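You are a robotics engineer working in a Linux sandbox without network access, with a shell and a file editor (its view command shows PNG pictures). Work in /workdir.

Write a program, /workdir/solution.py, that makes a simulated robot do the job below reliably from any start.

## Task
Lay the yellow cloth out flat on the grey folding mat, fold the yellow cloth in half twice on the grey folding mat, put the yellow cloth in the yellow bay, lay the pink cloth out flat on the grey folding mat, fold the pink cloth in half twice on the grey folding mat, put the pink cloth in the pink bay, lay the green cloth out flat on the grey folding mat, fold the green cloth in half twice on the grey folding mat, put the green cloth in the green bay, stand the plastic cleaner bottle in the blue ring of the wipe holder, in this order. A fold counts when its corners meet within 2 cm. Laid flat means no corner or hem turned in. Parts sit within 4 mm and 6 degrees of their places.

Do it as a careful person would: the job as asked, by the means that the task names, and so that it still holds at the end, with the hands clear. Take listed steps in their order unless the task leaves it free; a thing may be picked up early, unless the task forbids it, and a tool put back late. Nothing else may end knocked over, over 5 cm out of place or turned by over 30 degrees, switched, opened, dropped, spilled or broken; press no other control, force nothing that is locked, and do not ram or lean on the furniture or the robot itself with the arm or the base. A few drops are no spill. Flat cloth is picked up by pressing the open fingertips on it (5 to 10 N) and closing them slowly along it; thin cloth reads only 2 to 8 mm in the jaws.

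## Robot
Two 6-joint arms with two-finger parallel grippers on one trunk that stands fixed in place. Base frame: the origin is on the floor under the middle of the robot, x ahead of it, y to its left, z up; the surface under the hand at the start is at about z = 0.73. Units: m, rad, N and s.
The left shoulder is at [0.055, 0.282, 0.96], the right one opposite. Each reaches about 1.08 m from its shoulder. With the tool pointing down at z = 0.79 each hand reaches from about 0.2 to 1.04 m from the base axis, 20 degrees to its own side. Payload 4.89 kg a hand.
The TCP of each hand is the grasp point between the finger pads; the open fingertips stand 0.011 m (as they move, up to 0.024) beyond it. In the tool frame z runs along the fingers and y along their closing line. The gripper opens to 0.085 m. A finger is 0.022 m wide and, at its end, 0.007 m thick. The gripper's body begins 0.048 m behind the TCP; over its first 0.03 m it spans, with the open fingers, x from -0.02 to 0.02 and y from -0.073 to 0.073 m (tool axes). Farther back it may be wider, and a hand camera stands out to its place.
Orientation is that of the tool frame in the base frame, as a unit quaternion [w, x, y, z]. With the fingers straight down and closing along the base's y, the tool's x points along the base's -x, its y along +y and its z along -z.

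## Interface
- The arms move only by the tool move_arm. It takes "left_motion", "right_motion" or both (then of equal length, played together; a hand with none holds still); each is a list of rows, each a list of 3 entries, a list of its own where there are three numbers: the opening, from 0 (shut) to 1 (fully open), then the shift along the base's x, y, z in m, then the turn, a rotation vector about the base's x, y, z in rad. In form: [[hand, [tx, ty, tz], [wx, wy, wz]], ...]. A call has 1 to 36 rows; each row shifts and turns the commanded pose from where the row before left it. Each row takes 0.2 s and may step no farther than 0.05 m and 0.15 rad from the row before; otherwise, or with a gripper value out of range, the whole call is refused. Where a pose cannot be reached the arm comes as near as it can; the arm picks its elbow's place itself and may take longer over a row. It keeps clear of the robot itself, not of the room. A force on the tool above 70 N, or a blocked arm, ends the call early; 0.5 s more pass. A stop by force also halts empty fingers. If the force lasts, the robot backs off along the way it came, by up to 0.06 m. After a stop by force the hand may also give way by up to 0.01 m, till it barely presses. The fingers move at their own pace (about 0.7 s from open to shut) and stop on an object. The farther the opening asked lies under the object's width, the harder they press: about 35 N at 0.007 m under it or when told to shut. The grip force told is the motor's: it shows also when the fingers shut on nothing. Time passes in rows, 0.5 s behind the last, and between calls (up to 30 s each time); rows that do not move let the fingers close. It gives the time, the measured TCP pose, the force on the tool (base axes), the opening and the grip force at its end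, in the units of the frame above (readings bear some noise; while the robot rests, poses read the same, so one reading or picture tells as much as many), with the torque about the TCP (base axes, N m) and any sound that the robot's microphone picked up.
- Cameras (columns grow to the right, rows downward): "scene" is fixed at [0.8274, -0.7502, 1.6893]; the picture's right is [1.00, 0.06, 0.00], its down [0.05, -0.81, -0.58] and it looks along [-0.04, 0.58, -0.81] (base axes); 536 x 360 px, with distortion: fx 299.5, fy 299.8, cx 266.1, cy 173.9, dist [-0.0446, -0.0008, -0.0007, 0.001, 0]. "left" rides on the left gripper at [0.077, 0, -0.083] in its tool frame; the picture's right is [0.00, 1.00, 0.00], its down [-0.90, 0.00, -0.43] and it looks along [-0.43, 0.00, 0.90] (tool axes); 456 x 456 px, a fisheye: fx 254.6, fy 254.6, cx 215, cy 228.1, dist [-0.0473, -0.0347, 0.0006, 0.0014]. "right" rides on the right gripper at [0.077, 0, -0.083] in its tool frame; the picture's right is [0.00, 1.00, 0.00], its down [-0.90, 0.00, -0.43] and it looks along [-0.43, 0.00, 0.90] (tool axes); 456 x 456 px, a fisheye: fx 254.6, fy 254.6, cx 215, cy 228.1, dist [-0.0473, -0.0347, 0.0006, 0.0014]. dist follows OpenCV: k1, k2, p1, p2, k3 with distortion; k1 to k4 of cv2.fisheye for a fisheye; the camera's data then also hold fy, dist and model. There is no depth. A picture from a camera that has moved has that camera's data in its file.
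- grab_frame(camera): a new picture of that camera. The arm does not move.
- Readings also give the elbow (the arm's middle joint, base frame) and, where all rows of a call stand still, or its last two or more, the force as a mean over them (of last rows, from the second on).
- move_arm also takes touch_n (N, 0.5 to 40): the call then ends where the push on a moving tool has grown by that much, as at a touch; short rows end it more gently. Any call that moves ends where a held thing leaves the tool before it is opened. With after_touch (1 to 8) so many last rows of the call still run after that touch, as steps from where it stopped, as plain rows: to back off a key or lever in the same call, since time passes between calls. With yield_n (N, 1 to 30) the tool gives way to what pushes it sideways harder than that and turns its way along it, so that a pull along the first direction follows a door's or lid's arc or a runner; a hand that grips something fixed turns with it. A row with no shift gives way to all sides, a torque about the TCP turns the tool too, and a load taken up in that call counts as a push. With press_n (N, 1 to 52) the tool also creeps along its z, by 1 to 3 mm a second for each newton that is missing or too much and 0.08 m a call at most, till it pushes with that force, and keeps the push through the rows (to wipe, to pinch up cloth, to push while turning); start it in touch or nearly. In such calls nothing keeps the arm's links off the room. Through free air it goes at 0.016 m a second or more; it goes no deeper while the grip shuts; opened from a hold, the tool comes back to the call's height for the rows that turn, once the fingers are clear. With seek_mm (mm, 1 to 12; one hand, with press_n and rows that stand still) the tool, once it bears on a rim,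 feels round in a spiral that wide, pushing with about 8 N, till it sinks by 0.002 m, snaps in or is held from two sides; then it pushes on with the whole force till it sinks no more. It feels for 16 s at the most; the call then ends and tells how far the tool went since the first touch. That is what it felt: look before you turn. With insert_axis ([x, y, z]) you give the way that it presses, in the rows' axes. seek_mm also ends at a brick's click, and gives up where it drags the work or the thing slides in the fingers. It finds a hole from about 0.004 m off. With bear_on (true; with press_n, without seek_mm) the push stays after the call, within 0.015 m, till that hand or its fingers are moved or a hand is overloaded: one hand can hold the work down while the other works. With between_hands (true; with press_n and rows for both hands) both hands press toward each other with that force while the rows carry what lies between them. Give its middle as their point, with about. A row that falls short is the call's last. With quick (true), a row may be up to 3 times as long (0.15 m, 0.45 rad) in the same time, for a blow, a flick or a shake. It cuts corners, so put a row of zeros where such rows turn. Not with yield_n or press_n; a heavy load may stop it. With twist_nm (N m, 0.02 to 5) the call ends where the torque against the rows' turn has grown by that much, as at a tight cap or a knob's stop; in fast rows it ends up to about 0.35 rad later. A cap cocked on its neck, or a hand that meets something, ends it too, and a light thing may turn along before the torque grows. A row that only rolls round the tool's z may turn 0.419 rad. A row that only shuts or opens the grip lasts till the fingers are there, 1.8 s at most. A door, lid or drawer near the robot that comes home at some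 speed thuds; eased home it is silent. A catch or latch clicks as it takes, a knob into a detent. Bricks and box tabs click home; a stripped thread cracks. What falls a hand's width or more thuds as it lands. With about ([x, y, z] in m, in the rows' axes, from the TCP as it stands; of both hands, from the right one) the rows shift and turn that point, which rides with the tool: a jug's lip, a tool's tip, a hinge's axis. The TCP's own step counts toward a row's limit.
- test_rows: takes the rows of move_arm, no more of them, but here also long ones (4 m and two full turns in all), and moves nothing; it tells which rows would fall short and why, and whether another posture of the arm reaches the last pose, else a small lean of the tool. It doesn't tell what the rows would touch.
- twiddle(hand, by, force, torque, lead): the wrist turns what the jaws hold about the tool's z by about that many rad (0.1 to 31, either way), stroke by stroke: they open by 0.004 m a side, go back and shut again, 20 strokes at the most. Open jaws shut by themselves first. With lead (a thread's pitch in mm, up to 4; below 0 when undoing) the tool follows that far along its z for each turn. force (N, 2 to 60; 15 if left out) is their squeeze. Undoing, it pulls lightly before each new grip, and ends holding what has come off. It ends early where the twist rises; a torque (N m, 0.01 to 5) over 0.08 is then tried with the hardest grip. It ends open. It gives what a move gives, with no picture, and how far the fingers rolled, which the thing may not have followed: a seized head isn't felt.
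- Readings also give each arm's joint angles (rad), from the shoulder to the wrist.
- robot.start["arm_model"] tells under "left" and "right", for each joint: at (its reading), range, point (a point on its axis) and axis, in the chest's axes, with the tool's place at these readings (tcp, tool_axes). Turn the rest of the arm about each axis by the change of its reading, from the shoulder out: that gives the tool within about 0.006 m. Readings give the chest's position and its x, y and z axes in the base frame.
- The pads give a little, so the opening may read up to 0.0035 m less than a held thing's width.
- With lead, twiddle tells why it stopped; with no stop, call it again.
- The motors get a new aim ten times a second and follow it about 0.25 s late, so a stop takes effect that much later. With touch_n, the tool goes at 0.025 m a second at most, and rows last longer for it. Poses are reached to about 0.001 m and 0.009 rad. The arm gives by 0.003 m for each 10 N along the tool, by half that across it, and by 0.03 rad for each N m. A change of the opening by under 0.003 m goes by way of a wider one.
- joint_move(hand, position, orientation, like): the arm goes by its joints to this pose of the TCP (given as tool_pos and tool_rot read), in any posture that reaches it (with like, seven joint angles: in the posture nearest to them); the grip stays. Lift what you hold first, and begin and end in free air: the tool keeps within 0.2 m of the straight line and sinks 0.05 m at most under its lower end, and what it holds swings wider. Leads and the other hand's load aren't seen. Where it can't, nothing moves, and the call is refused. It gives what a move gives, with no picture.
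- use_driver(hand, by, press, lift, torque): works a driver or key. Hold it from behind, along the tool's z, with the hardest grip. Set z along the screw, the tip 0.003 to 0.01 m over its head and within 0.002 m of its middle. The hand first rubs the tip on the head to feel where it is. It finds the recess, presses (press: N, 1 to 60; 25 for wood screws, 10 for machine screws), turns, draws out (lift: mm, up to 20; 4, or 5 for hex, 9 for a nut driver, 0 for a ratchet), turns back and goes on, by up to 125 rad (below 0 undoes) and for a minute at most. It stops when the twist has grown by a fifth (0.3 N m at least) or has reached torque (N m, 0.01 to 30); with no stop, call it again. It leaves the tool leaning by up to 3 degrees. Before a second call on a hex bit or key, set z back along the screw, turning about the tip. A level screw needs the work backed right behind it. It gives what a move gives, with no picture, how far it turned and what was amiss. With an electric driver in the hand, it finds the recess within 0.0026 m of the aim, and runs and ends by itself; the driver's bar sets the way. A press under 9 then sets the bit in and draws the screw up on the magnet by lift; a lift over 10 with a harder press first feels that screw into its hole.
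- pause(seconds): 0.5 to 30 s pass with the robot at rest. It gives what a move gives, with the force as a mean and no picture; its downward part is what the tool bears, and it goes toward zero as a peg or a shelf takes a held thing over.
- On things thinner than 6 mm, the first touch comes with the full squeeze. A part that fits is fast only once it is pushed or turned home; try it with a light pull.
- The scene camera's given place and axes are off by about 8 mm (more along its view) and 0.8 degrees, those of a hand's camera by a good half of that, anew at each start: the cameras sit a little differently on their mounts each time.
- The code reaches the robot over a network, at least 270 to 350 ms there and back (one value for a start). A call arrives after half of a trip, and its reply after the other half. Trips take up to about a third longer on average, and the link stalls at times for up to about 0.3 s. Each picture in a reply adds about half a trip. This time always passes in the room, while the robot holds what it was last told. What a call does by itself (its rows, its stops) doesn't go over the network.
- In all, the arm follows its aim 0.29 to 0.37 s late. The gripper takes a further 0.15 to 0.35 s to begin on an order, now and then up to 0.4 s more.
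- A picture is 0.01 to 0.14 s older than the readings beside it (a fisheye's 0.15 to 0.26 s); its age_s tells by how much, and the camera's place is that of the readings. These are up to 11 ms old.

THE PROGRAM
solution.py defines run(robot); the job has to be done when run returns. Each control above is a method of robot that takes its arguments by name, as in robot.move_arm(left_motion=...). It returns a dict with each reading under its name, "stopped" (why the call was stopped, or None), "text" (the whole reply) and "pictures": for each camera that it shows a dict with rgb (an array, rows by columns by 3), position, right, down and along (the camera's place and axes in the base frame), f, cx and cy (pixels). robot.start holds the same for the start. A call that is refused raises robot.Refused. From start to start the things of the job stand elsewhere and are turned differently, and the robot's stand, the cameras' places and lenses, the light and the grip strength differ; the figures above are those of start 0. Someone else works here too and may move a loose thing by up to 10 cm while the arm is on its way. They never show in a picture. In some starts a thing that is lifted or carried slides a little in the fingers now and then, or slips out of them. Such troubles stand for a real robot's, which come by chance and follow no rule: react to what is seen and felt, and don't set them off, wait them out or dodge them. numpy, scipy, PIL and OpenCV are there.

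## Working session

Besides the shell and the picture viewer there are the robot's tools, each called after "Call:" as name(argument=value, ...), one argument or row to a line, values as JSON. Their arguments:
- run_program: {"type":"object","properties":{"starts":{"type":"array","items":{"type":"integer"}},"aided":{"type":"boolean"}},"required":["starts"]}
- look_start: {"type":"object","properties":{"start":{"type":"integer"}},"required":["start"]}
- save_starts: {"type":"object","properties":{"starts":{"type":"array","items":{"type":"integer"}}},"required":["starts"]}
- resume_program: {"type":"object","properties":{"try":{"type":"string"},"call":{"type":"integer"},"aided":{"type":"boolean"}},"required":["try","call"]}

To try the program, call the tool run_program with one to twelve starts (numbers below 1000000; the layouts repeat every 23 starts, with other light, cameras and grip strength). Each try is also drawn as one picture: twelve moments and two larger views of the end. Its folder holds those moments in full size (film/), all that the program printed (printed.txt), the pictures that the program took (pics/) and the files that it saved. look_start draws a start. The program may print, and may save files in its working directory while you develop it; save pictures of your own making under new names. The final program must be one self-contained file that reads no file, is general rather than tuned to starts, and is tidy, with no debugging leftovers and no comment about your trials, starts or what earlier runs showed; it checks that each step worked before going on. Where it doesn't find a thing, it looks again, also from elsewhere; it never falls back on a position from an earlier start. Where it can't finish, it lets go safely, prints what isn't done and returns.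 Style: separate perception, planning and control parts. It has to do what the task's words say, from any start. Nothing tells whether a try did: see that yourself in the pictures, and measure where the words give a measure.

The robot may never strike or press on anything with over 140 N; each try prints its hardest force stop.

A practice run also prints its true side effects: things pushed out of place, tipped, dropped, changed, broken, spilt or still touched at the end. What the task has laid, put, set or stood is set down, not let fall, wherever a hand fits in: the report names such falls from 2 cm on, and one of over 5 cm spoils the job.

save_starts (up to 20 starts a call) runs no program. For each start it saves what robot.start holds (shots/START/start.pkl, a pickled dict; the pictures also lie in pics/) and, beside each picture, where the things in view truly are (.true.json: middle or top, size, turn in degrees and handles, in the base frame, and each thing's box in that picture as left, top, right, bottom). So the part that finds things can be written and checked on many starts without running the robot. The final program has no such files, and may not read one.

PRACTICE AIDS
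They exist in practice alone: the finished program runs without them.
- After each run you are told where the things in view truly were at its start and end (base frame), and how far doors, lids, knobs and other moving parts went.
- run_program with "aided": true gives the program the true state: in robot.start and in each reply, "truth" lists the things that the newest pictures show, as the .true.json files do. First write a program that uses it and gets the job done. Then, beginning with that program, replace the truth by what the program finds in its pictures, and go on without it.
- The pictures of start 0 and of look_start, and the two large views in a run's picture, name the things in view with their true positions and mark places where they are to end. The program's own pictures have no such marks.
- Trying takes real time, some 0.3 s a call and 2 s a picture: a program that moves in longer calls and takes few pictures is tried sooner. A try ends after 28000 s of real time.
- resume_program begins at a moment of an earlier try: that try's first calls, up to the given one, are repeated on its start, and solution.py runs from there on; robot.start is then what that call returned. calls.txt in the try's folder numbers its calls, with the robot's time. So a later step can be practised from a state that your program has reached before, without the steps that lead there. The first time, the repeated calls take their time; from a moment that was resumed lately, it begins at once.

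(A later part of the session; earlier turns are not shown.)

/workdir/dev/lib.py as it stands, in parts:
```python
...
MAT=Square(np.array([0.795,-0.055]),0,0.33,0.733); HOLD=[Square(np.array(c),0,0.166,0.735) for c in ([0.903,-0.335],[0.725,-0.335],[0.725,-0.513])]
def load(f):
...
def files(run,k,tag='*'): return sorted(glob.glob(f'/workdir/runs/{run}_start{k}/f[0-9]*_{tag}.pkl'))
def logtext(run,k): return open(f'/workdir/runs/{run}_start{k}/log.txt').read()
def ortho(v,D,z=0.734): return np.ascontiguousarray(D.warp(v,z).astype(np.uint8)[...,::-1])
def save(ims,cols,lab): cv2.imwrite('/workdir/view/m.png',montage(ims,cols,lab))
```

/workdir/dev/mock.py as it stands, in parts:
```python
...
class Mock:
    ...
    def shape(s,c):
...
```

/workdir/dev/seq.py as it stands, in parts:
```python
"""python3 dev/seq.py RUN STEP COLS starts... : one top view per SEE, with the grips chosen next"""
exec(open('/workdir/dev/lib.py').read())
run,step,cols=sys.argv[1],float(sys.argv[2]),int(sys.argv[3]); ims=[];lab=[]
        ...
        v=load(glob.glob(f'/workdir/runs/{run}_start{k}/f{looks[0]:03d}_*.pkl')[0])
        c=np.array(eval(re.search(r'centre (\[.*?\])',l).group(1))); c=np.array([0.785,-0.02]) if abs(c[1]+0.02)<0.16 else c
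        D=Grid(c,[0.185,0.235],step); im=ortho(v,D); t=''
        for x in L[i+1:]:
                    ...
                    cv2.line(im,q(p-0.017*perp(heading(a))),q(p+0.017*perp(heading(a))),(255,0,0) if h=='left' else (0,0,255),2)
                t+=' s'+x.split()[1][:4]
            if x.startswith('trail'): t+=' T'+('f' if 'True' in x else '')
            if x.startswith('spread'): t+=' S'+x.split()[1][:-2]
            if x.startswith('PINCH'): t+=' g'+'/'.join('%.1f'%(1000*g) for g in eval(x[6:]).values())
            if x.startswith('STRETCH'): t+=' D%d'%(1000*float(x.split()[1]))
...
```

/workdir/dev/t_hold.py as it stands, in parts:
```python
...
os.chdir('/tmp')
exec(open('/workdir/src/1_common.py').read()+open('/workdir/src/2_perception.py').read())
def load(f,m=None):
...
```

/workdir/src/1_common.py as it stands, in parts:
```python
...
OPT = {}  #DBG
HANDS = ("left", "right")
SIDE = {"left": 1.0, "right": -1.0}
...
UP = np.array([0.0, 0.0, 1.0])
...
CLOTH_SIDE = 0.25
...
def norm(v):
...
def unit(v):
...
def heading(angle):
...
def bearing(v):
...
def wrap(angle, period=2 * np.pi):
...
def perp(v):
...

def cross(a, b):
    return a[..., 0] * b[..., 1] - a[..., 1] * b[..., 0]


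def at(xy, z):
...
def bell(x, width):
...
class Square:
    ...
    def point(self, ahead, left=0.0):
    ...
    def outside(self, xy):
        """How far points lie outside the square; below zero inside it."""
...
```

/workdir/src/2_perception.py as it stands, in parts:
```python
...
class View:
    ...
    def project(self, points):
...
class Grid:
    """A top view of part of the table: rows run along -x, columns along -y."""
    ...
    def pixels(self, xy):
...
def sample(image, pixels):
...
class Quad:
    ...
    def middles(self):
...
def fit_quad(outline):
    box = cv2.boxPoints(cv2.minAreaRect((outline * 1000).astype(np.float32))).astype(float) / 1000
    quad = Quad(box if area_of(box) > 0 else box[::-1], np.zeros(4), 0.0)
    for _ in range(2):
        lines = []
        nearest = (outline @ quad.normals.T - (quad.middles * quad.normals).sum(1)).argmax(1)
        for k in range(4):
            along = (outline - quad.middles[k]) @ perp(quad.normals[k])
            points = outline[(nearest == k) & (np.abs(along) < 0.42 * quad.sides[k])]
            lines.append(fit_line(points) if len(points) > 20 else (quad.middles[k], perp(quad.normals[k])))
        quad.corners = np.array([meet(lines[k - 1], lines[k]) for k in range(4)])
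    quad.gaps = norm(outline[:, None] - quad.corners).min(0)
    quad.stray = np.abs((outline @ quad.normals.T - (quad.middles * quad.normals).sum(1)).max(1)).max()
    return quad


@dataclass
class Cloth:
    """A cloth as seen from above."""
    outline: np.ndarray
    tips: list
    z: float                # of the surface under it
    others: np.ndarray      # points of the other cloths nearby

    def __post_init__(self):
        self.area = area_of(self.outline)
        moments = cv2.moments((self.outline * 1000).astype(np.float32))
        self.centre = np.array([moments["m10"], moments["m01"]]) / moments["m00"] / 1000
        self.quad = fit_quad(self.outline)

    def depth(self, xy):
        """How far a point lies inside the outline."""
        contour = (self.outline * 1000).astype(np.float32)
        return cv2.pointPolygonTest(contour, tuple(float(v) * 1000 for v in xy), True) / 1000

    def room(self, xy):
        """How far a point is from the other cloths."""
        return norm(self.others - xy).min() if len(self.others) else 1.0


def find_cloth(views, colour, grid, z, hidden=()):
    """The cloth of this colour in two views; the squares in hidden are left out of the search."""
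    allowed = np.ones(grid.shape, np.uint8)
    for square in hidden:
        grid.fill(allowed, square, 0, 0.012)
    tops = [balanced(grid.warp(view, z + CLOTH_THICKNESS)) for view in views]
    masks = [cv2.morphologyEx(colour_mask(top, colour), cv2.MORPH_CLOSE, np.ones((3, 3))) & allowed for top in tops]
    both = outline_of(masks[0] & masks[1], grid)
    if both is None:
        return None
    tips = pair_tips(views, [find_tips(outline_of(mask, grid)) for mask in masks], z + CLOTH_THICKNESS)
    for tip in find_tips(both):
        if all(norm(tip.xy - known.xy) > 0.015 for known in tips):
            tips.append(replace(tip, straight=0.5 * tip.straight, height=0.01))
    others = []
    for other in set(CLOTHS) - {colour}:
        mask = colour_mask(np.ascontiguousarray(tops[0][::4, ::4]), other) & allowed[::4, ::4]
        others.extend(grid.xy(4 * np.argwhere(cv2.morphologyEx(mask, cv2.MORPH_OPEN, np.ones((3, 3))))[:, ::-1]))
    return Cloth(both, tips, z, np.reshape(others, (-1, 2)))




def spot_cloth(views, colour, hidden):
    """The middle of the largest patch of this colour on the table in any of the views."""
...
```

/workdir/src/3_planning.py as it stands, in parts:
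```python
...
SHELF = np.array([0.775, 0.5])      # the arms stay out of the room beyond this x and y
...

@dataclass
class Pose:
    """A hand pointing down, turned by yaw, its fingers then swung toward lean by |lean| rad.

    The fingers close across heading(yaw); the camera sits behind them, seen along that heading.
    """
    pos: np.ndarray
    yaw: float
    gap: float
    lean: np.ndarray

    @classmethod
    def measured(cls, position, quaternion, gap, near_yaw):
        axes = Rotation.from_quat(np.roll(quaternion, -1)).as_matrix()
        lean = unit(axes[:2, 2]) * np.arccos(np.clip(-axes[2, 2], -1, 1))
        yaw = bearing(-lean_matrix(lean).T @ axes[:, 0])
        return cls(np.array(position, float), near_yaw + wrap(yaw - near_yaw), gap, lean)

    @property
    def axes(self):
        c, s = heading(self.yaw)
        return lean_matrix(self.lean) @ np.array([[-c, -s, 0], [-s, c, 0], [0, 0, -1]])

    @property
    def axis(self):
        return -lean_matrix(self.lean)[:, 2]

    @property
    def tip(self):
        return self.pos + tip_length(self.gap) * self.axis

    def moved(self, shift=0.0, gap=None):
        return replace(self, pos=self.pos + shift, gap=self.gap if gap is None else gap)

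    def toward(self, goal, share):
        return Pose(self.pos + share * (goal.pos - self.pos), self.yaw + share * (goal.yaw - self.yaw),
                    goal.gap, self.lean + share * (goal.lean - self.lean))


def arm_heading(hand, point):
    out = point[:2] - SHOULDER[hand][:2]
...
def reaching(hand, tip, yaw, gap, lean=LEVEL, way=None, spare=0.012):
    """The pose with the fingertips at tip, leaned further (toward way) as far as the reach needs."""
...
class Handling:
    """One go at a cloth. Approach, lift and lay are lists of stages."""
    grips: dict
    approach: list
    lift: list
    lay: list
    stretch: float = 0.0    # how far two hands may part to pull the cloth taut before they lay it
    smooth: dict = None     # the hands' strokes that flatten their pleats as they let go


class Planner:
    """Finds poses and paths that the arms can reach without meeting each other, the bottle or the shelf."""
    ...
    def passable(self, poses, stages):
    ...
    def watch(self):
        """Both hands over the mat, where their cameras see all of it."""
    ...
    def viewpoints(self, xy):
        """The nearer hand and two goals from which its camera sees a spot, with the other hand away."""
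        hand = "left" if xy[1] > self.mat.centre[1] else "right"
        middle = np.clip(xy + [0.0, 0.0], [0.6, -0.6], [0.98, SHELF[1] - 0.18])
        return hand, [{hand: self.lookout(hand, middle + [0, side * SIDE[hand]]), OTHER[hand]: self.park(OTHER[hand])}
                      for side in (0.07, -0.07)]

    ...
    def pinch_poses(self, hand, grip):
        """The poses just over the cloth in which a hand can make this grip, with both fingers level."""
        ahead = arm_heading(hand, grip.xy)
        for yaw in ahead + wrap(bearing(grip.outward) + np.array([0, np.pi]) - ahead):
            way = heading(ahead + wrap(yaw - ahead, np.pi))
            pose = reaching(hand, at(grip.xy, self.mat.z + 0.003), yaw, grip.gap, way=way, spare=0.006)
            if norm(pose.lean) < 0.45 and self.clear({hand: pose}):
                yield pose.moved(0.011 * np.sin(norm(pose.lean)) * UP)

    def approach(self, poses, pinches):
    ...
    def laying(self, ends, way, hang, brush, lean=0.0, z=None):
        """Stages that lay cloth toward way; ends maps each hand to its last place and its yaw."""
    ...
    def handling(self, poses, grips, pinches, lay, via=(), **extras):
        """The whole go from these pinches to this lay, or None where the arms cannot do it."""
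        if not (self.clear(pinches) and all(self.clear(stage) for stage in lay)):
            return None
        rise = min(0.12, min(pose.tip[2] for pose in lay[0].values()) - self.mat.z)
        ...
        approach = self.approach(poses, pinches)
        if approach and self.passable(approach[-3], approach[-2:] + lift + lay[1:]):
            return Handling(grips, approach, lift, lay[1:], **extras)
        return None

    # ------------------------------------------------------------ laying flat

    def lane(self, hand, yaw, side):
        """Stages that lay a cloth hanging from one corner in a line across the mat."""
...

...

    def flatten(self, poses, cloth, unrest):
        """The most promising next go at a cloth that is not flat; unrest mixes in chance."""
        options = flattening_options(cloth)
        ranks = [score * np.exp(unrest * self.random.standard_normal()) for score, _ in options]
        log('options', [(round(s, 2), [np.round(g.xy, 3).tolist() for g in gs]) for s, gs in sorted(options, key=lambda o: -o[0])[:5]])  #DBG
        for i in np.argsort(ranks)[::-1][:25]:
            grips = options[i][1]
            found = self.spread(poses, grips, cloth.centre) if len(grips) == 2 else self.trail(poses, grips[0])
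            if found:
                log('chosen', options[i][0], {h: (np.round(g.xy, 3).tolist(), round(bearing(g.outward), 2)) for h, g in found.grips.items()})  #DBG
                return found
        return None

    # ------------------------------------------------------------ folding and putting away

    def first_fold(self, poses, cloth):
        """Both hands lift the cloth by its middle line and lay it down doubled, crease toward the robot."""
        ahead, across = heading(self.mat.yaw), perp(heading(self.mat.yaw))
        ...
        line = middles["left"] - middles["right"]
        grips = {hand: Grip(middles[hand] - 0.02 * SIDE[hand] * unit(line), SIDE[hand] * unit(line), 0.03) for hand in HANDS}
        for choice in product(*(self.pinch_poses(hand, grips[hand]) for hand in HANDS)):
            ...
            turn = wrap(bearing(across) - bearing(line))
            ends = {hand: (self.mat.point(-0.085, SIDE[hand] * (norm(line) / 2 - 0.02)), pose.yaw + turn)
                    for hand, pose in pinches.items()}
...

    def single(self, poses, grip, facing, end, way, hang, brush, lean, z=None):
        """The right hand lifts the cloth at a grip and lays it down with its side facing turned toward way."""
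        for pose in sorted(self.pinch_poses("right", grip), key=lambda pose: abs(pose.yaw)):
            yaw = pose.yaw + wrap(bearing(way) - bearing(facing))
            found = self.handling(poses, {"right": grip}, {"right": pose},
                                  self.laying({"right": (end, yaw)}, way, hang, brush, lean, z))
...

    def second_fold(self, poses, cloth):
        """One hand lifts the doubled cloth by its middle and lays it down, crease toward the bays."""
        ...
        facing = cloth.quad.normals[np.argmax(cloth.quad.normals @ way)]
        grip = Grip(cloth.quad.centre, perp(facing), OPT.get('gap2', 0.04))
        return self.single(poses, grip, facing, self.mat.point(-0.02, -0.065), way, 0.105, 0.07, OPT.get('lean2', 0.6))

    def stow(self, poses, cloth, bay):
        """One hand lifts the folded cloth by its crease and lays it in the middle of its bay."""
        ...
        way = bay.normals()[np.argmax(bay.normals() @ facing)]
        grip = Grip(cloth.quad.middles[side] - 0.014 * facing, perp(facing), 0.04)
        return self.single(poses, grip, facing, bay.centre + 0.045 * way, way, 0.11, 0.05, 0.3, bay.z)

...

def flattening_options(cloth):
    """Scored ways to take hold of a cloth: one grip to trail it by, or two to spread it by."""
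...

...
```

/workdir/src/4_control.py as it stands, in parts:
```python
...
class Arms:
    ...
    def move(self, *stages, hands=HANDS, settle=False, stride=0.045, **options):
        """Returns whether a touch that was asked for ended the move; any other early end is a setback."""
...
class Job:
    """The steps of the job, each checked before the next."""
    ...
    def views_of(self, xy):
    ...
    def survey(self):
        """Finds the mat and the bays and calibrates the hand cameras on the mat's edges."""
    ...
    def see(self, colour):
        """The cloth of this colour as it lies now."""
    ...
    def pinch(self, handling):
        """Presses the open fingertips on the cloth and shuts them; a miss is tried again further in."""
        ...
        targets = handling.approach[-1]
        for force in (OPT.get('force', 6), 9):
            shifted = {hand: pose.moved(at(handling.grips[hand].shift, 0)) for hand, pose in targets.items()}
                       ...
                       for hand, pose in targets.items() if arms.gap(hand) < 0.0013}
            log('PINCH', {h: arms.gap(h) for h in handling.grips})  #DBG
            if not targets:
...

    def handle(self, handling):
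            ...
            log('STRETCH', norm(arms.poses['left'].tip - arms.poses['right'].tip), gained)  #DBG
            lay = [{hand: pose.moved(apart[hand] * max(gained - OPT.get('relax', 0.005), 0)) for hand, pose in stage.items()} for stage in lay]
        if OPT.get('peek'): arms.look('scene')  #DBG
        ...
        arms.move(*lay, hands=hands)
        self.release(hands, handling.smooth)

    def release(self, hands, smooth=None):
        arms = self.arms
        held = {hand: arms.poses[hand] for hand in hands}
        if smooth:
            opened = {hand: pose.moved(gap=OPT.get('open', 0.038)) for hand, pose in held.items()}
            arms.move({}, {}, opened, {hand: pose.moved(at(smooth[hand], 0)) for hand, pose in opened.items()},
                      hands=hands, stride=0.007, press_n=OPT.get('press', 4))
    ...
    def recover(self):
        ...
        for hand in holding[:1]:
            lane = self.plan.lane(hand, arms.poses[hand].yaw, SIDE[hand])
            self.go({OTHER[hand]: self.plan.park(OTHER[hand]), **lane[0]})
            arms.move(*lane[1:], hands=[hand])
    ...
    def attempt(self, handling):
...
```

View /workdir/view/m.png

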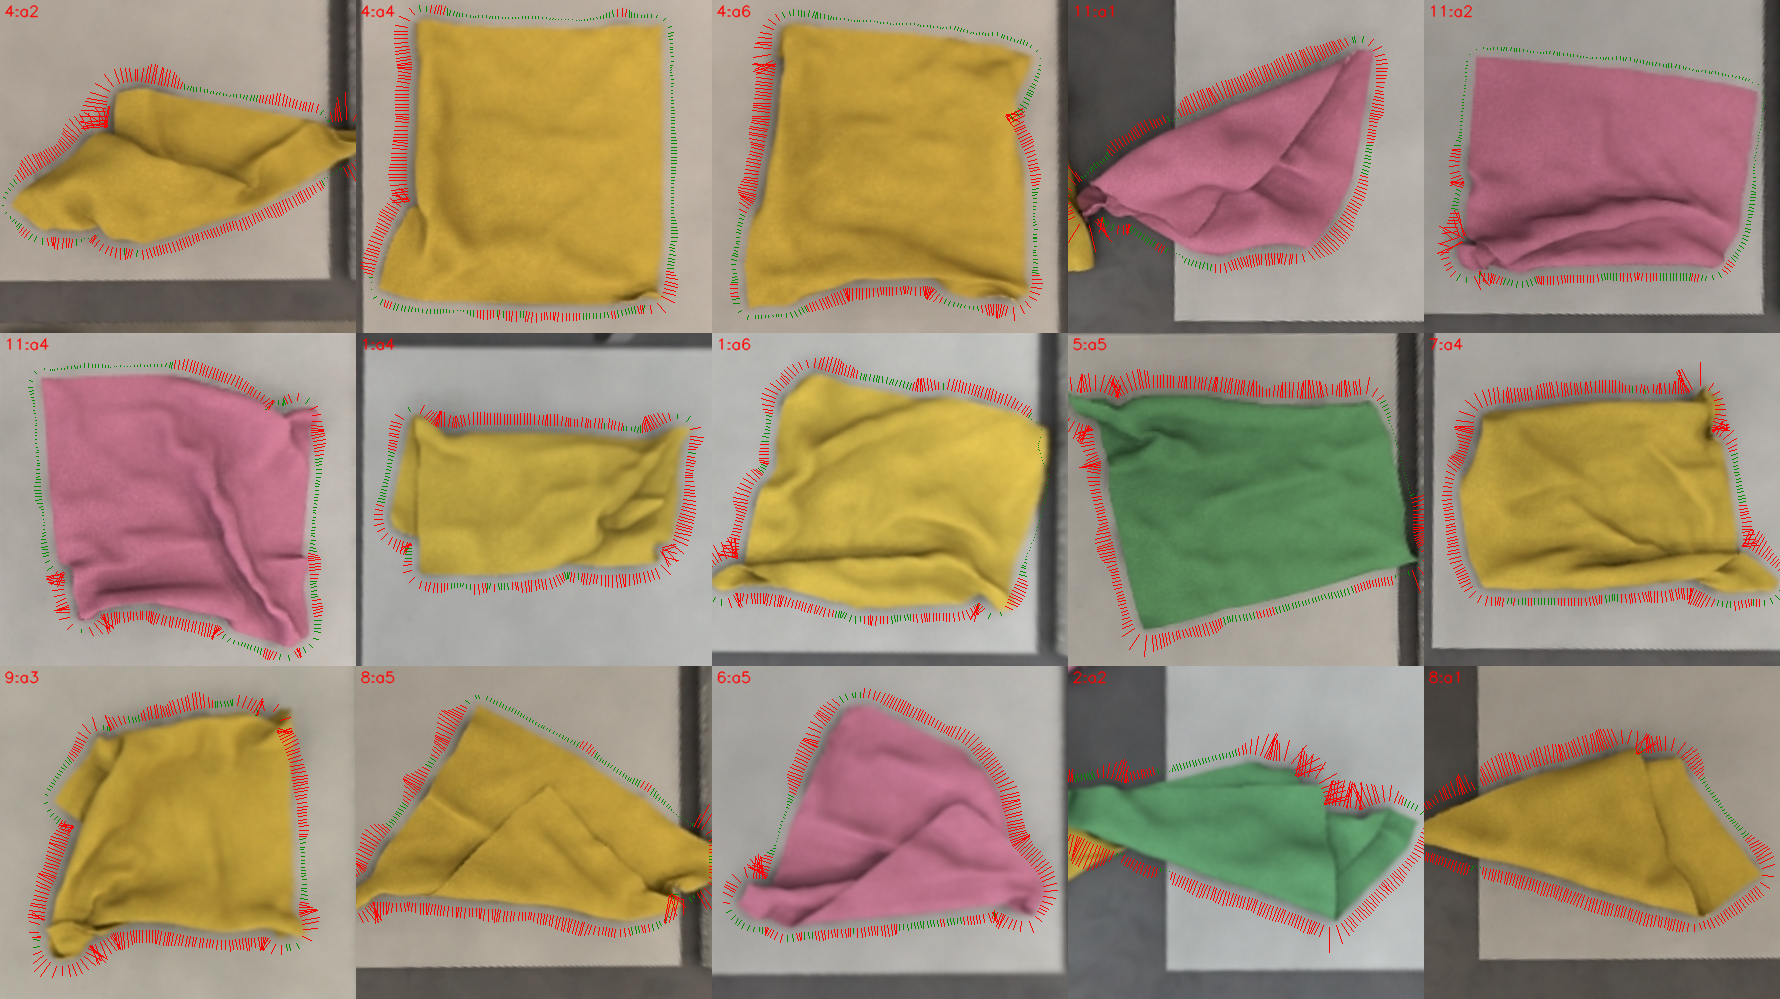

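```bash
cd /workdir && python3 - <<'E'
import re
p='src/2_perception.py'; s=open(p).read()
s=s.replace('''    z: float                # of the surface under it
''','''    shade: np.ndarray       # the shadow beside each point of the outline: hardly any where a hem lies flat
''')
s=s.replace('''    def room(self, xy):''','''    def index(self, xy):
        return int(norm(self.outline - xy).argmin())

    def border(self, a, b):
        """The numbers of the outline's points from a to b, the shorter way round."""
        first, count = self.index(a), len(self.outline)
        span = (self.index(b) - first + count // 2) % count - count // 2
        return (first + np.arange(0, span + np.sign(span + 0.5), np.sign(span + 0.5)).astype(int)) % count

    def run(self, tip, way):
        """The outline from a tip on (way: 1 or -1), as far as it goes without a bend."""
        points = self.outline[(self.index(tip.xy) + way * np.arange(int(1000 * CLOTH_SIDE))) % len(self.outline)]
        course = bearing(points[14:] - points[:-14])[3:]
        bends = np.abs(wrap(course - course[6])) > 0.33
        return points[:10 + np.argmax(np.r_[bends, True])]

    def room(self, xy):''')
s=s.replace('''def find_cloth(views''','''def edge_shade(views, outline, z):
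    """How much darker the surface is right beside each point of an outline than a little farther out."""
    along = unit(np.roll(outline, -4, 0) - np.roll(outline, 4, 0))
    out = np.c_[along[:, 1], -along[:, 0]]
    xy = outline[:, None] + np.arange(0.001, 0.018, 0.001)[:, None] * out[:, None]
    shades, facing = [], []
    for view in views:
        level = sample(view.rgb.max(2).astype(np.float32), view.project(np.dstack([xy, np.full(xy.shape[:2], z)])))
        level = cv2.GaussianBlur(level, (1, 13), 0, sigmaY=3)
        shades.append(1 - level[:, :6].min(1) / np.maximum(level[:, 11:].mean(1), 1))
        facing.append(((view.place[:2] - outline) * out).sum(1))
    return np.clip(np.where(facing[0] > facing[1], *shades), 0, 0.4)


def find_cloth(views''')
s=s.replace("return Cloth(both, tips, z, np.reshape","return Cloth(both, tips, edge_shade(views, both, z), np.reshape")
open(p,'w').write(s)

p='src/3_planning.py'; s=open(p).read()
a=s.index('@dataclass\nclass Grip'); b=s.index('@dataclass\nclass Handling')
s=s[:a]+'''@dataclass
class Grip:
    """A pinch. Its directions are those at pick-up; they turn with the hand."""
    xy: np.ndarray          # where the fingertips meet
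    ridge: np.ndarray       # along the pleat that they raise
    facing: np.ndarray      # what has to point forward when the cloth is laid
    gap: float
    stroke: np.ndarray = None       # draws the pleat flat on letting go
    inward: np.ndarray = field(default_factory=lambda: np.zeros(2))     # the step to a second try


'''+s[b:]
s=s.replace("bearing(grip.outward) + np.array([0, np.pi])","bearing(grip.ridge) + np.array([0, np.pi])")
s=s.replace('''        if approach and self.passable(approach[-3], approach[-2:] + lift + lay[1:]):
            return Handling(grips, approach, lift, lay[1:], **extras)
''','''        if approach and self.passable(approach[-3], approach[-2:] + lift + lay[1:]):
            strokes = {hand: turned(grip.stroke, lay[-1][hand].yaw - pinches[hand].yaw)
                       for hand, grip in grips.items() if grip.stroke is not None}
            return Handling(grips, approach, lift, lay[1:], strokes, **extras)
''')
s=s.replace('''    stretch: float = 0.0    # how far two hands may part to pull the cloth taut before they lay it
    smooth: dict = None     # the hands' strokes that flatten their pleats as they let go
''','''    strokes: dict           # with which the hands flatten their pleats as they let go
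    stretch: float = 0.0    # how far two hands may part to pull the cloth taut before they lay it
''')
a=s.index('    def lane('); b=s.index('    def flatten(')
s=s[:a]+'''    def lanes(self):
        """The end and the direction of each line along which a cloth can be drawn out over the mat."""
        for slant, side in product((0.65, -0.65, 0.0), (1, -1)):
            way = side * heading(self.mat.yaw + np.pi / 2 + slant)
            middle = self.mat.point(-0.01, 0.005) if slant else self.mat.point(-0.05, 0.045)
            yield middle + 0.18 * way, way

    def trail(self, poses, grip, cloth):
        """One hand lifts the cloth and draws it out in a line, so that its corners show."""
        options = []
        for hand, (end, way) in product(HANDS, self.lanes()):
            crowded = min(cloth.room(end - back * way) for back in (0, 0.1, 0.2, 0.3, 0.36)) < 0.07
            turn = wrap(bearing(way) - bearing(grip.facing))
            for pose in self.pinch_poses(hand, grip):
                cost = (abs(turn) + 0.5 * abs(pose.yaw) + 6 * norm(pose.lean) + 5 * norm(end - 0.37 * way - grip.xy)
                        + 5 * crowded + 20 * max(self.mat.outside(end), 0))
                options.append((cost, hand, pose, end, way, pose.yaw + turn))
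        for _, hand, pose, end, way, yaw in sorted(options, key=lambda option: option[0]):
            found = self.handling(poses, {hand: grip}, {hand: pose}, self.laying({hand: (end, yaw)}, way, 0.335, 0.035))
            if found:
                log('trail', hand, way, 'flip', grip.facing @ grip.stroke < 0 if grip.stroke is not None else None)  #DBG
                return found
        return None

    def spread(self, poses, pair, hang, span):
        """Two hands lift the cloth and lay it over the mat, pulled taut up to a span, same side up."""
        across = perp(heading(self.mat.yaw))
        for left, right in sorted((pair, pair[::-1]), key=lambda order: order[1].xy[1] - order[0].xy[1]):
            grips = {"left": left, "right": right}
            line, middle = left.xy - right.xy, (left.xy + right.xy) / 2
            turn, half = wrap(bearing(across) - bearing(line)), norm(line) / 2
            if abs(turn) > 1.95:
                continue
            side = np.sign(cross(left.facing + right.facing, line))
            way = side * heading(self.mat.yaw)
            spin = {hand: turn + wrap(bearing(way) - bearing(grip.facing) - turn) for hand, grip in grips.items()}
            choices = product(*(self.pinch_poses(hand, grip) for hand, grip in grips.items()))
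            for choice in sorted(choices, key=lambda two: abs(two[0].yaw + 0.6) + abs(two[1].yaw - 0.6)):
                pinches = dict(zip(HANDS, choice))
                ends = {hand: (self.mat.point(0.075 * side - 0.012, half * SIDE[hand]), pose.yaw + spin[hand])
                        for hand, pose in pinches.items()}
                lay = self.laying(ends, way, hang, 0.045)
                top = sum(pose.tip for pose in lay[0].values()) / 2
                via = [{hand: reaching(hand, (1 - s) * at(middle, self.mat.z + 0.14) + s * top
                                       + at(SIDE[hand] * half * heading(bearing(line) + s * turn), 0),
                                       pose.yaw + s * spin[hand], 0.0) for hand, pose in pinches.items()}
                       for s in (0.35, 0.7) if abs(turn) > 0.4]
                found = self.handling(poses, grips, pinches, lay, via, stretch=max(span - 2 * half, 0))
                if found:
                    log('spread', side, 'turn', turn, spin)  #DBG
                    return found
        return None

'''+s[b:]
a=s.index('    def flatten('); b=s.index('    # ------------------------------------------------------------ folding')
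s=s[:a]+'''    def flatten(self, poses, cloth, unrest):
        """The most promising next go at a cloth that is not flat; unrest mixes in chance."""
        options = list(flattening_options(cloth))
        ranks = [option.score * np.exp(unrest * self.random.standard_normal()) for option in options]
        log('options', [(o.kind, round(float(o.score), 2)) for o in sorted(options, key=lambda o: -o.score)[:6]])  #DBG
        for i in np.argsort(ranks)[::-1][:25]:
            option = options[i]
            if len(option.grips) == 2:
                found = self.spread(poses, option.grips, 0.22, option.span)
            else:
                found = self.trail(poses, option.grips[0], cloth)
            if found:
                log('chosen', option.kind + '%.2f' % option.score, {h: (np.round(g.xy, 3).tolist(), round(float(bearing(g.ridge)), 2)) for h, g in found.grips.items()})  #DBG
                return found
        return None

'''+s[b:]
s=s.replace("grips = {hand: Grip(middles[hand] - 0.02 * SIDE[hand] * unit(line), SIDE[hand] * unit(line), 0.03) for hand in HANDS}",
"""inward = {hand: -SIDE[hand] * unit(line) for hand in HANDS}
        grips = {hand: Grip(middles[hand] + 0.015 * inward[hand], unit(line), -ahead, 0.03, inward=0.008 * inward[hand])
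                 for hand in HANDS}""").replace("(norm(line) / 2 - 0.02)","(norm(line) / 2 - 0.015)")
s=s.replace("def single(self, poses, grip, facing, end,","def single(self, poses, grip, end,").replace("wrap(bearing(way) - bearing(facing))\n            found","wrap(bearing(way) - bearing(grip.facing))\n            found")
s=s.replace("at a grip and lays it down with its side facing turned toward way","at a grip and lays it down toward way")
s=s.replace("Grip(cloth.quad.centre, perp(facing), OPT","Grip(cloth.quad.centre, perp(facing), facing, OPT").replace("perp(facing), 0.04)","perp(facing), facing, 0.04)").replace("self.single(poses, grip, facing,","self.single(poses, grip,")
a=s.index('def flattening_options')
s=s[:a]+'''@dataclass
class Option:
    """A way to take hold of a cloth: one grip to trail it by, or two to spread it by."""
    score: float
    grips: list
    span: float = 0.0       # up to which two hands may part
    kind: str = ''  #DBG


def corner_grip(tip, facing):
    """A pleat along the line that halves a corner."""
    out = tip.outward
    return Grip(tip.xy - OPT.get('inset', 0.02) * out, out, facing, OPT.get('gap', 0.028), 0.014 * out, -0.007 * out)


def hem_grip(xy, out, facing):
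    """A pleat across a hem, just inside it."""
    return Grip(xy - 0.009 * out, out, facing, OPT.get('gap', 0.028), 0.008 * out, -0.006 * out)


def peg_grip(xy, front, aside):
    """A pleat along the front hem, right at its end: the cloth then hangs at its full width, as if pegged out."""
    gap = OPT.get('gap', 0.028)
    return Grip(xy - (gap / 2 + 0.007) * front - 0.011 * aside, aside, front, gap,
                0.025 * front + 0.003 * aside, -0.005 * (front + aside))


def corner_beliefs(cloth):
    """Each tip with the belief (0..1) that it is one of the cloth's four corners."""
    for tip in cloth.tips:
        pleated = 0.45 * bell(tip.angle - 0.8, 0.35) * min(tip.straight / 0.025, 1)
        # Only a corner gets this far from the rest of the cloth.
        far_out = 0.7 * np.clip((norm(cloth.outline - tip.xy).max() / CLOTH_SIDE - 1.12) / 0.15, 0, 1)
        belief = 1 - (1 - max(tip.cornerness, pleated, 0.04)) * (1 - far_out * (tip.angle < 2.1))
        yield belief * (1.0 if cloth.room(tip.xy - 0.02 * tip.outward) > 0.035 else 0.1), tip


def pair_option(cloth, a, b, belief):
    """Spreading the cloth by two tips, taken for the ends of one hem."""
    distance, along = norm(a.xy - b.xy), unit(a.xy - b.xy)
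    front = perp(along) * np.sign(cross(along, a.xy - cloth.centre))
    border = cloth.border(a.xy, b.xy)
    bulge = (cloth.outline[border] - a.xy) @ front
    score = (belief * (0.25 + 0.75 * bell(max(bulge.max(), 0), 0.03)) * (0.4 + 0.6 * bell(distance - CLOTH_SIDE, 0.04))
             * (0.6 + 0.4 * np.mean(cloth.shade[border] < 0.12)))
    grips = []
    for tip, aside in ((a, along), (b, -along)):
        hem, flank = sorted(tip.legs, key=lambda leg: leg @ aside)
        if abs(tip.angle - np.pi / 2) < 0.35 and tip.straight > 0.02 and hem @ aside < -0.5 and flank @ front < 0:
            own_front = unit(-flank + np.sign(perp(hem) @ -flank) * perp(hem))
            grips.append(peg_grip(tip.xy, own_front, perp(own_front) * np.sign(perp(own_front) @ -hem)))
        else:
            grips.append(corner_grip(tip, turned(tip.outward, np.pi / 4 * np.sign(cross(aside, front)))))
    taut = distance > 0.97 * CLOTH_SIDE and np.abs(bulge).max() < 0.006
    return Option(score, grips, 0.0 if taut else 1.3 * CLOTH_SIDE,
                  kind='P' + ''.join('p' if abs(g.ridge @ g.facing) < 0.1 else 'd' for g in grips),  #DBG
                  )


def kite_options(cloth, head, tail, belief):
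    """Spreading a drawn-out cloth by one end and by a hem near the other, which lets a free corner hang lowest."""
    for way in (1, -1):
        run = cloth.run(tail, way)
        length = norm(run[-1] - run[0])
        if length > 0.045:
            i = max(min(len(run) - 20, 150), 35)
            out = -way * perp(unit(run[min(i + 9, len(run) - 1)] - run[i - 9]))
            along = unit(head.xy - run[i])
            front = perp(along) * np.sign(perp(along) @ out)
            yield Option(0.5 * belief * (0.4 + 0.6 * bell(tail.angle - np.pi / 2, 0.4)) * min(0.3 + length / 0.14, 1.2),
                         [corner_grip(head, front), hem_grip(run[i], out, front)], 1.36 * CLOTH_SIDE,
                         kind='K',  #DBG
                         )


def flattening_options(cloth):
    cover = cloth.area / CLOTH_SIDE ** 2
    crumpled = np.clip((0.72 - cover) / 0.2, 0.1, 1)
    corners = list(corner_beliefs(cloth))
    for belief, tip in corners:
        yield Option((0.03 + 0.18 * belief) * crumpled, [corner_grip(tip, OPT.get('flip', -1) * tip.outward)],
                     kind='T',  #DBG
                     )
    for angle in (0.0, 0.8, -0.8):
        yield Option(0.002, [Grip(cloth.centre, heading(angle), heading(angle), 0.04)],
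                     kind='C',  #DBG
                     )
    for (belief_a, a), (belief_b, b) in combinations(corners, 2):
        distance, belief = norm(a.xy - b.xy) / CLOTH_SIDE, np.sqrt(belief_a * belief_b)
        if 0.72 < distance < 1.1:
            yield pair_option(cloth, a, b, belief * (0.6 + cover))
        elif distance > 1.14:
            yield from kite_options(cloth, a, b, belief * crumpled)
            yield from kite_options(cloth, b, a, belief * crumpled)
'''
s=s.replace('''        middle = np.clip(xy + [0.0, 0.0], [0.6, -0.6], [0.98, SHELF[1] - 0.18])''','''        middle = np.clip(xy, [0.6, -0.6], [0.92, SHELF[1] - 0.18])''')
open(p,'w').write(s)

p='src/1_common.py'; s=open(p).read()
s=s.replace('''def cross(a, b):''','''def turned(v, angle):
    return np.cos(angle) * v + np.sin(angle) * perp(v)


def cross(a, b):''')
open(p,'w').write(s)

p='src/4_control.py'; s=open(p).read()
a=s.index("        for force in (OPT.get('force', 6), 9):"); b=s.index("            log('PINCH'")
s=s[:a]+'''        for _ in range(2):
            mode, force, hands = OPT.get('close', 'A'), OPT.get('force', 9), list(targets)
            if mode == 'A':
                arms.move(targets, {}, {}, {hand: pose.moved(gap=0.0) for hand, pose in targets.items()}, hands=hands, press_n=force)
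            elif mode == 'C':
                arms.move(targets, {}, {}, {hand: pose.moved(gap=0.008) for hand, pose in targets.items()}, hands=hands, press_n=force)
                arms.move({hand: arms.measured(hand).moved(0.0005 * UP, 0.0) for hand in hands}, {}, {}, hands=hands)
            else:
                arms.move(targets, {}, {}, *[{hand: pose.moved(at(0.0003 * (-1) ** i * handling.grips[hand].ridge, 0), pose.gap * (1 - i / 6))
                                              for hand, pose in targets.items()} for i in range(1, 7)], {}, hands=hands, press_n=force)
            targets = {hand: pose.moved(at(handling.grips[hand].inward, 0))
                       for hand, pose in targets.items() if arms.gap(hand) < 0.0013}
'''+s[b:]
s=s.replace("self.release(hands, handling.smooth)","self.release(hands, handling.strokes)").replace("def release(self, hands, smooth=None)","def release(self, hands, strokes=None)").replace("if smooth:","if strokes:").replace("smooth[hand]","strokes[hand]")
s=s.replace("pose.moved(gap=OPT.get('open', 0.038))","pose.moved(gap=OPT.get('gap', 0.028) + 0.004)")
s=s.replace('''            lane = self.plan.lane(hand, arms.poses[hand].yaw, SIDE[hand])
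''','''            end, way = list(self.plan.lanes())[4 + (hand == "right")]
            lane = self.plan.laying({hand: (end, arms.poses[hand].yaw)}, way, 0.335, 0.035)
''')
s=s.replace("max(gained - OPT.get('relax', 0.005), 0)","max(gained - OPT.get('relax', 0.002), 0)")
open(p,'w').write(s)

p='dev/seq.py'; s=open(p).read()
s=s.replace("t+=' s'+x.split()[1][:4]","t+=' '+x.split()[1]").replace("""            if x.startswith('trail'): t+=' T'+('f' if 'True' in x else '')
            if x.startswith('spread'): t+=' S'+x.split()[1][:-2]
""","").replace("0.017*","0.014*")
s=s.replace("c=np.array([0.785,-0.02]) if abs(c[1]+0.02)<0.16 else c","c=np.array([0.785,-0.045]) if len([x for x in L[:i] if x.startswith('look') and x.split()[-1]==l.split()[1]])==2 else c").replace("[0.185,0.235]","[0.175,0.195]")
open(p,'w').write(s)
E
cat > dev/x9.py <<'E'

def run(robot):
    job = Job(robot)
    k = int(round(robot.start['pictures']['scene']['f'] * 100))
    rng = np.random.default_rng(k)
    colour = rng.choice(['yellow', 'yellow', 'pink'])
    OPT.update(flip=-1, lean1=rng.choice([0.0, 0.6]), lean2=rng.choice([0.0, 0.6]), press=4, gap=rng.choice([0.024, 0.03]))
    job.plan.random = rng
    log(colour, OPT)
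    job.survey()
    for i in range(10):
        job.arms.tag = 'a%d' % i
        OPT['close'] = rng.choice(['A', 'C', 'D']); log('MODE', OPT['close'])
        cloth = job.see(colour); q = cloth.quad
        if cloth.area > 0.0575 and q.gaps.max() < 0.012 and q.stray < 0.009 and job.plan.mat.outside(q.corners).max() < 0: break
        if i >= 7 and cloth.area > 0.054: break
        if i == 9: return
        job.attempt(job.plan.flatten(job.arms.poses, cloth, 0.1))
    OPT['peek'] = 1; OPT['close'] = 'A'
    job.arms.tag = 'p1'
    job.attempt(job.plan.first_fold(job.arms.poses, cloth))
    job.arms.tag = 'f1'; cloth = job.see(colour); job.arms.tag = 'p2'
    job.attempt(job.plan.second_fold(job.arms.poses, cloth))
    job.arms.tag = 'f2'; cloth = job.see(colour); job.arms.tag = 'p3'
    job.attempt(job.plan.stow(job.arms.poses, cloth, job.bays[colour]))
    job.arms.tag = 'bay'; job.views_of(job.bays[colour].centre)
E
cat > dev/replan.py <<'E'
"""python3 dev/replan.py RUN STEP COLS k:tag ... : what the present policy would do with logged states"""
exec(open('/workdir/dev/lib.py').read())
run,step,cols=sys.argv[1],float(sys.argv[2]),int(sys.argv[3]); ims=[];lab=[]
for a in sys.argv[4:]:
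    k,tag=a.split(':')[:2]; col=a.split(':')[2] if a.count(':')>1 else logtext(run,k).split()[0]
    V=[load(f) for f in files(run,k,tag) if 'scene' not in f][-2:]
    c=find_cloth(V,col,Grid(spot_cloth(V,col,HOLD),0.25,0.001),0.733,HOLD)
    P=Planner(); P.mat=MAT; P.cap=np.array([1.04,-0.08,0.852]); got=[]
    def log(*x): got.append(x)
    t=time.time(); h=P.flatten(P.watch(),c,0); t=time.time()-t
    D=Grid(c.centre,[0.16,0.18],step); im=ortho(V[0],D); q=lambda u:tuple(np.round(D.pixels(u)).astype(int).tolist())
    for b,tp in corner_beliefs(c):
        if b>0.12: cv2.circle(im,q(tp.xy),2,(0,0,0),-1); cv2.putText(im,'%d'%(100*b),q(tp.xy+0.012*tp.outward),0,0.4,(0,0,0),1,cv2.LINE_AA)
    for hand,g in (h.grips.items() if h else []):
        for s in (1,-1):
            m=g.xy+s*(g.gap/2+0.003)*perp(g.ridge); cv2.line(im,q(m-0.011*g.ridge),q(m+0.011*g.ridge),(255,0,0) if hand=='left' else (0,0,255),2)
        cv2.line(im,q(g.xy),q(g.xy+0.03*g.facing),(255,255,255),1)
    cv2.putText(im,' '.join('%s%d'%(n,100*s) for n,s in got[0][1][:5]),(0,im.shape[0]-5),0,0.42,(0,0,0),1,cv2.LINE_AA)
    ims.append(im); lab.append('%s %s %.1fs'%(a,got[-1][1] if h else None,t))
save(ims,cols,lab)
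E
python3 dev/replan.py 008 0.0014 7 4:a0 4:a1 4:a2 4:a3 4:a4 4:a6 11:a0 11:a1 11:a2 11:a3 11:a4 1:a2 1:a4 1:a5 1:a6 5:a3 5:a5 7:a3 7:a4 9:a2 9:a3 9:a4 9:a6 8:a1 8:a5 6:a5 2:a2 6:a1
```

```text
(no output)
```

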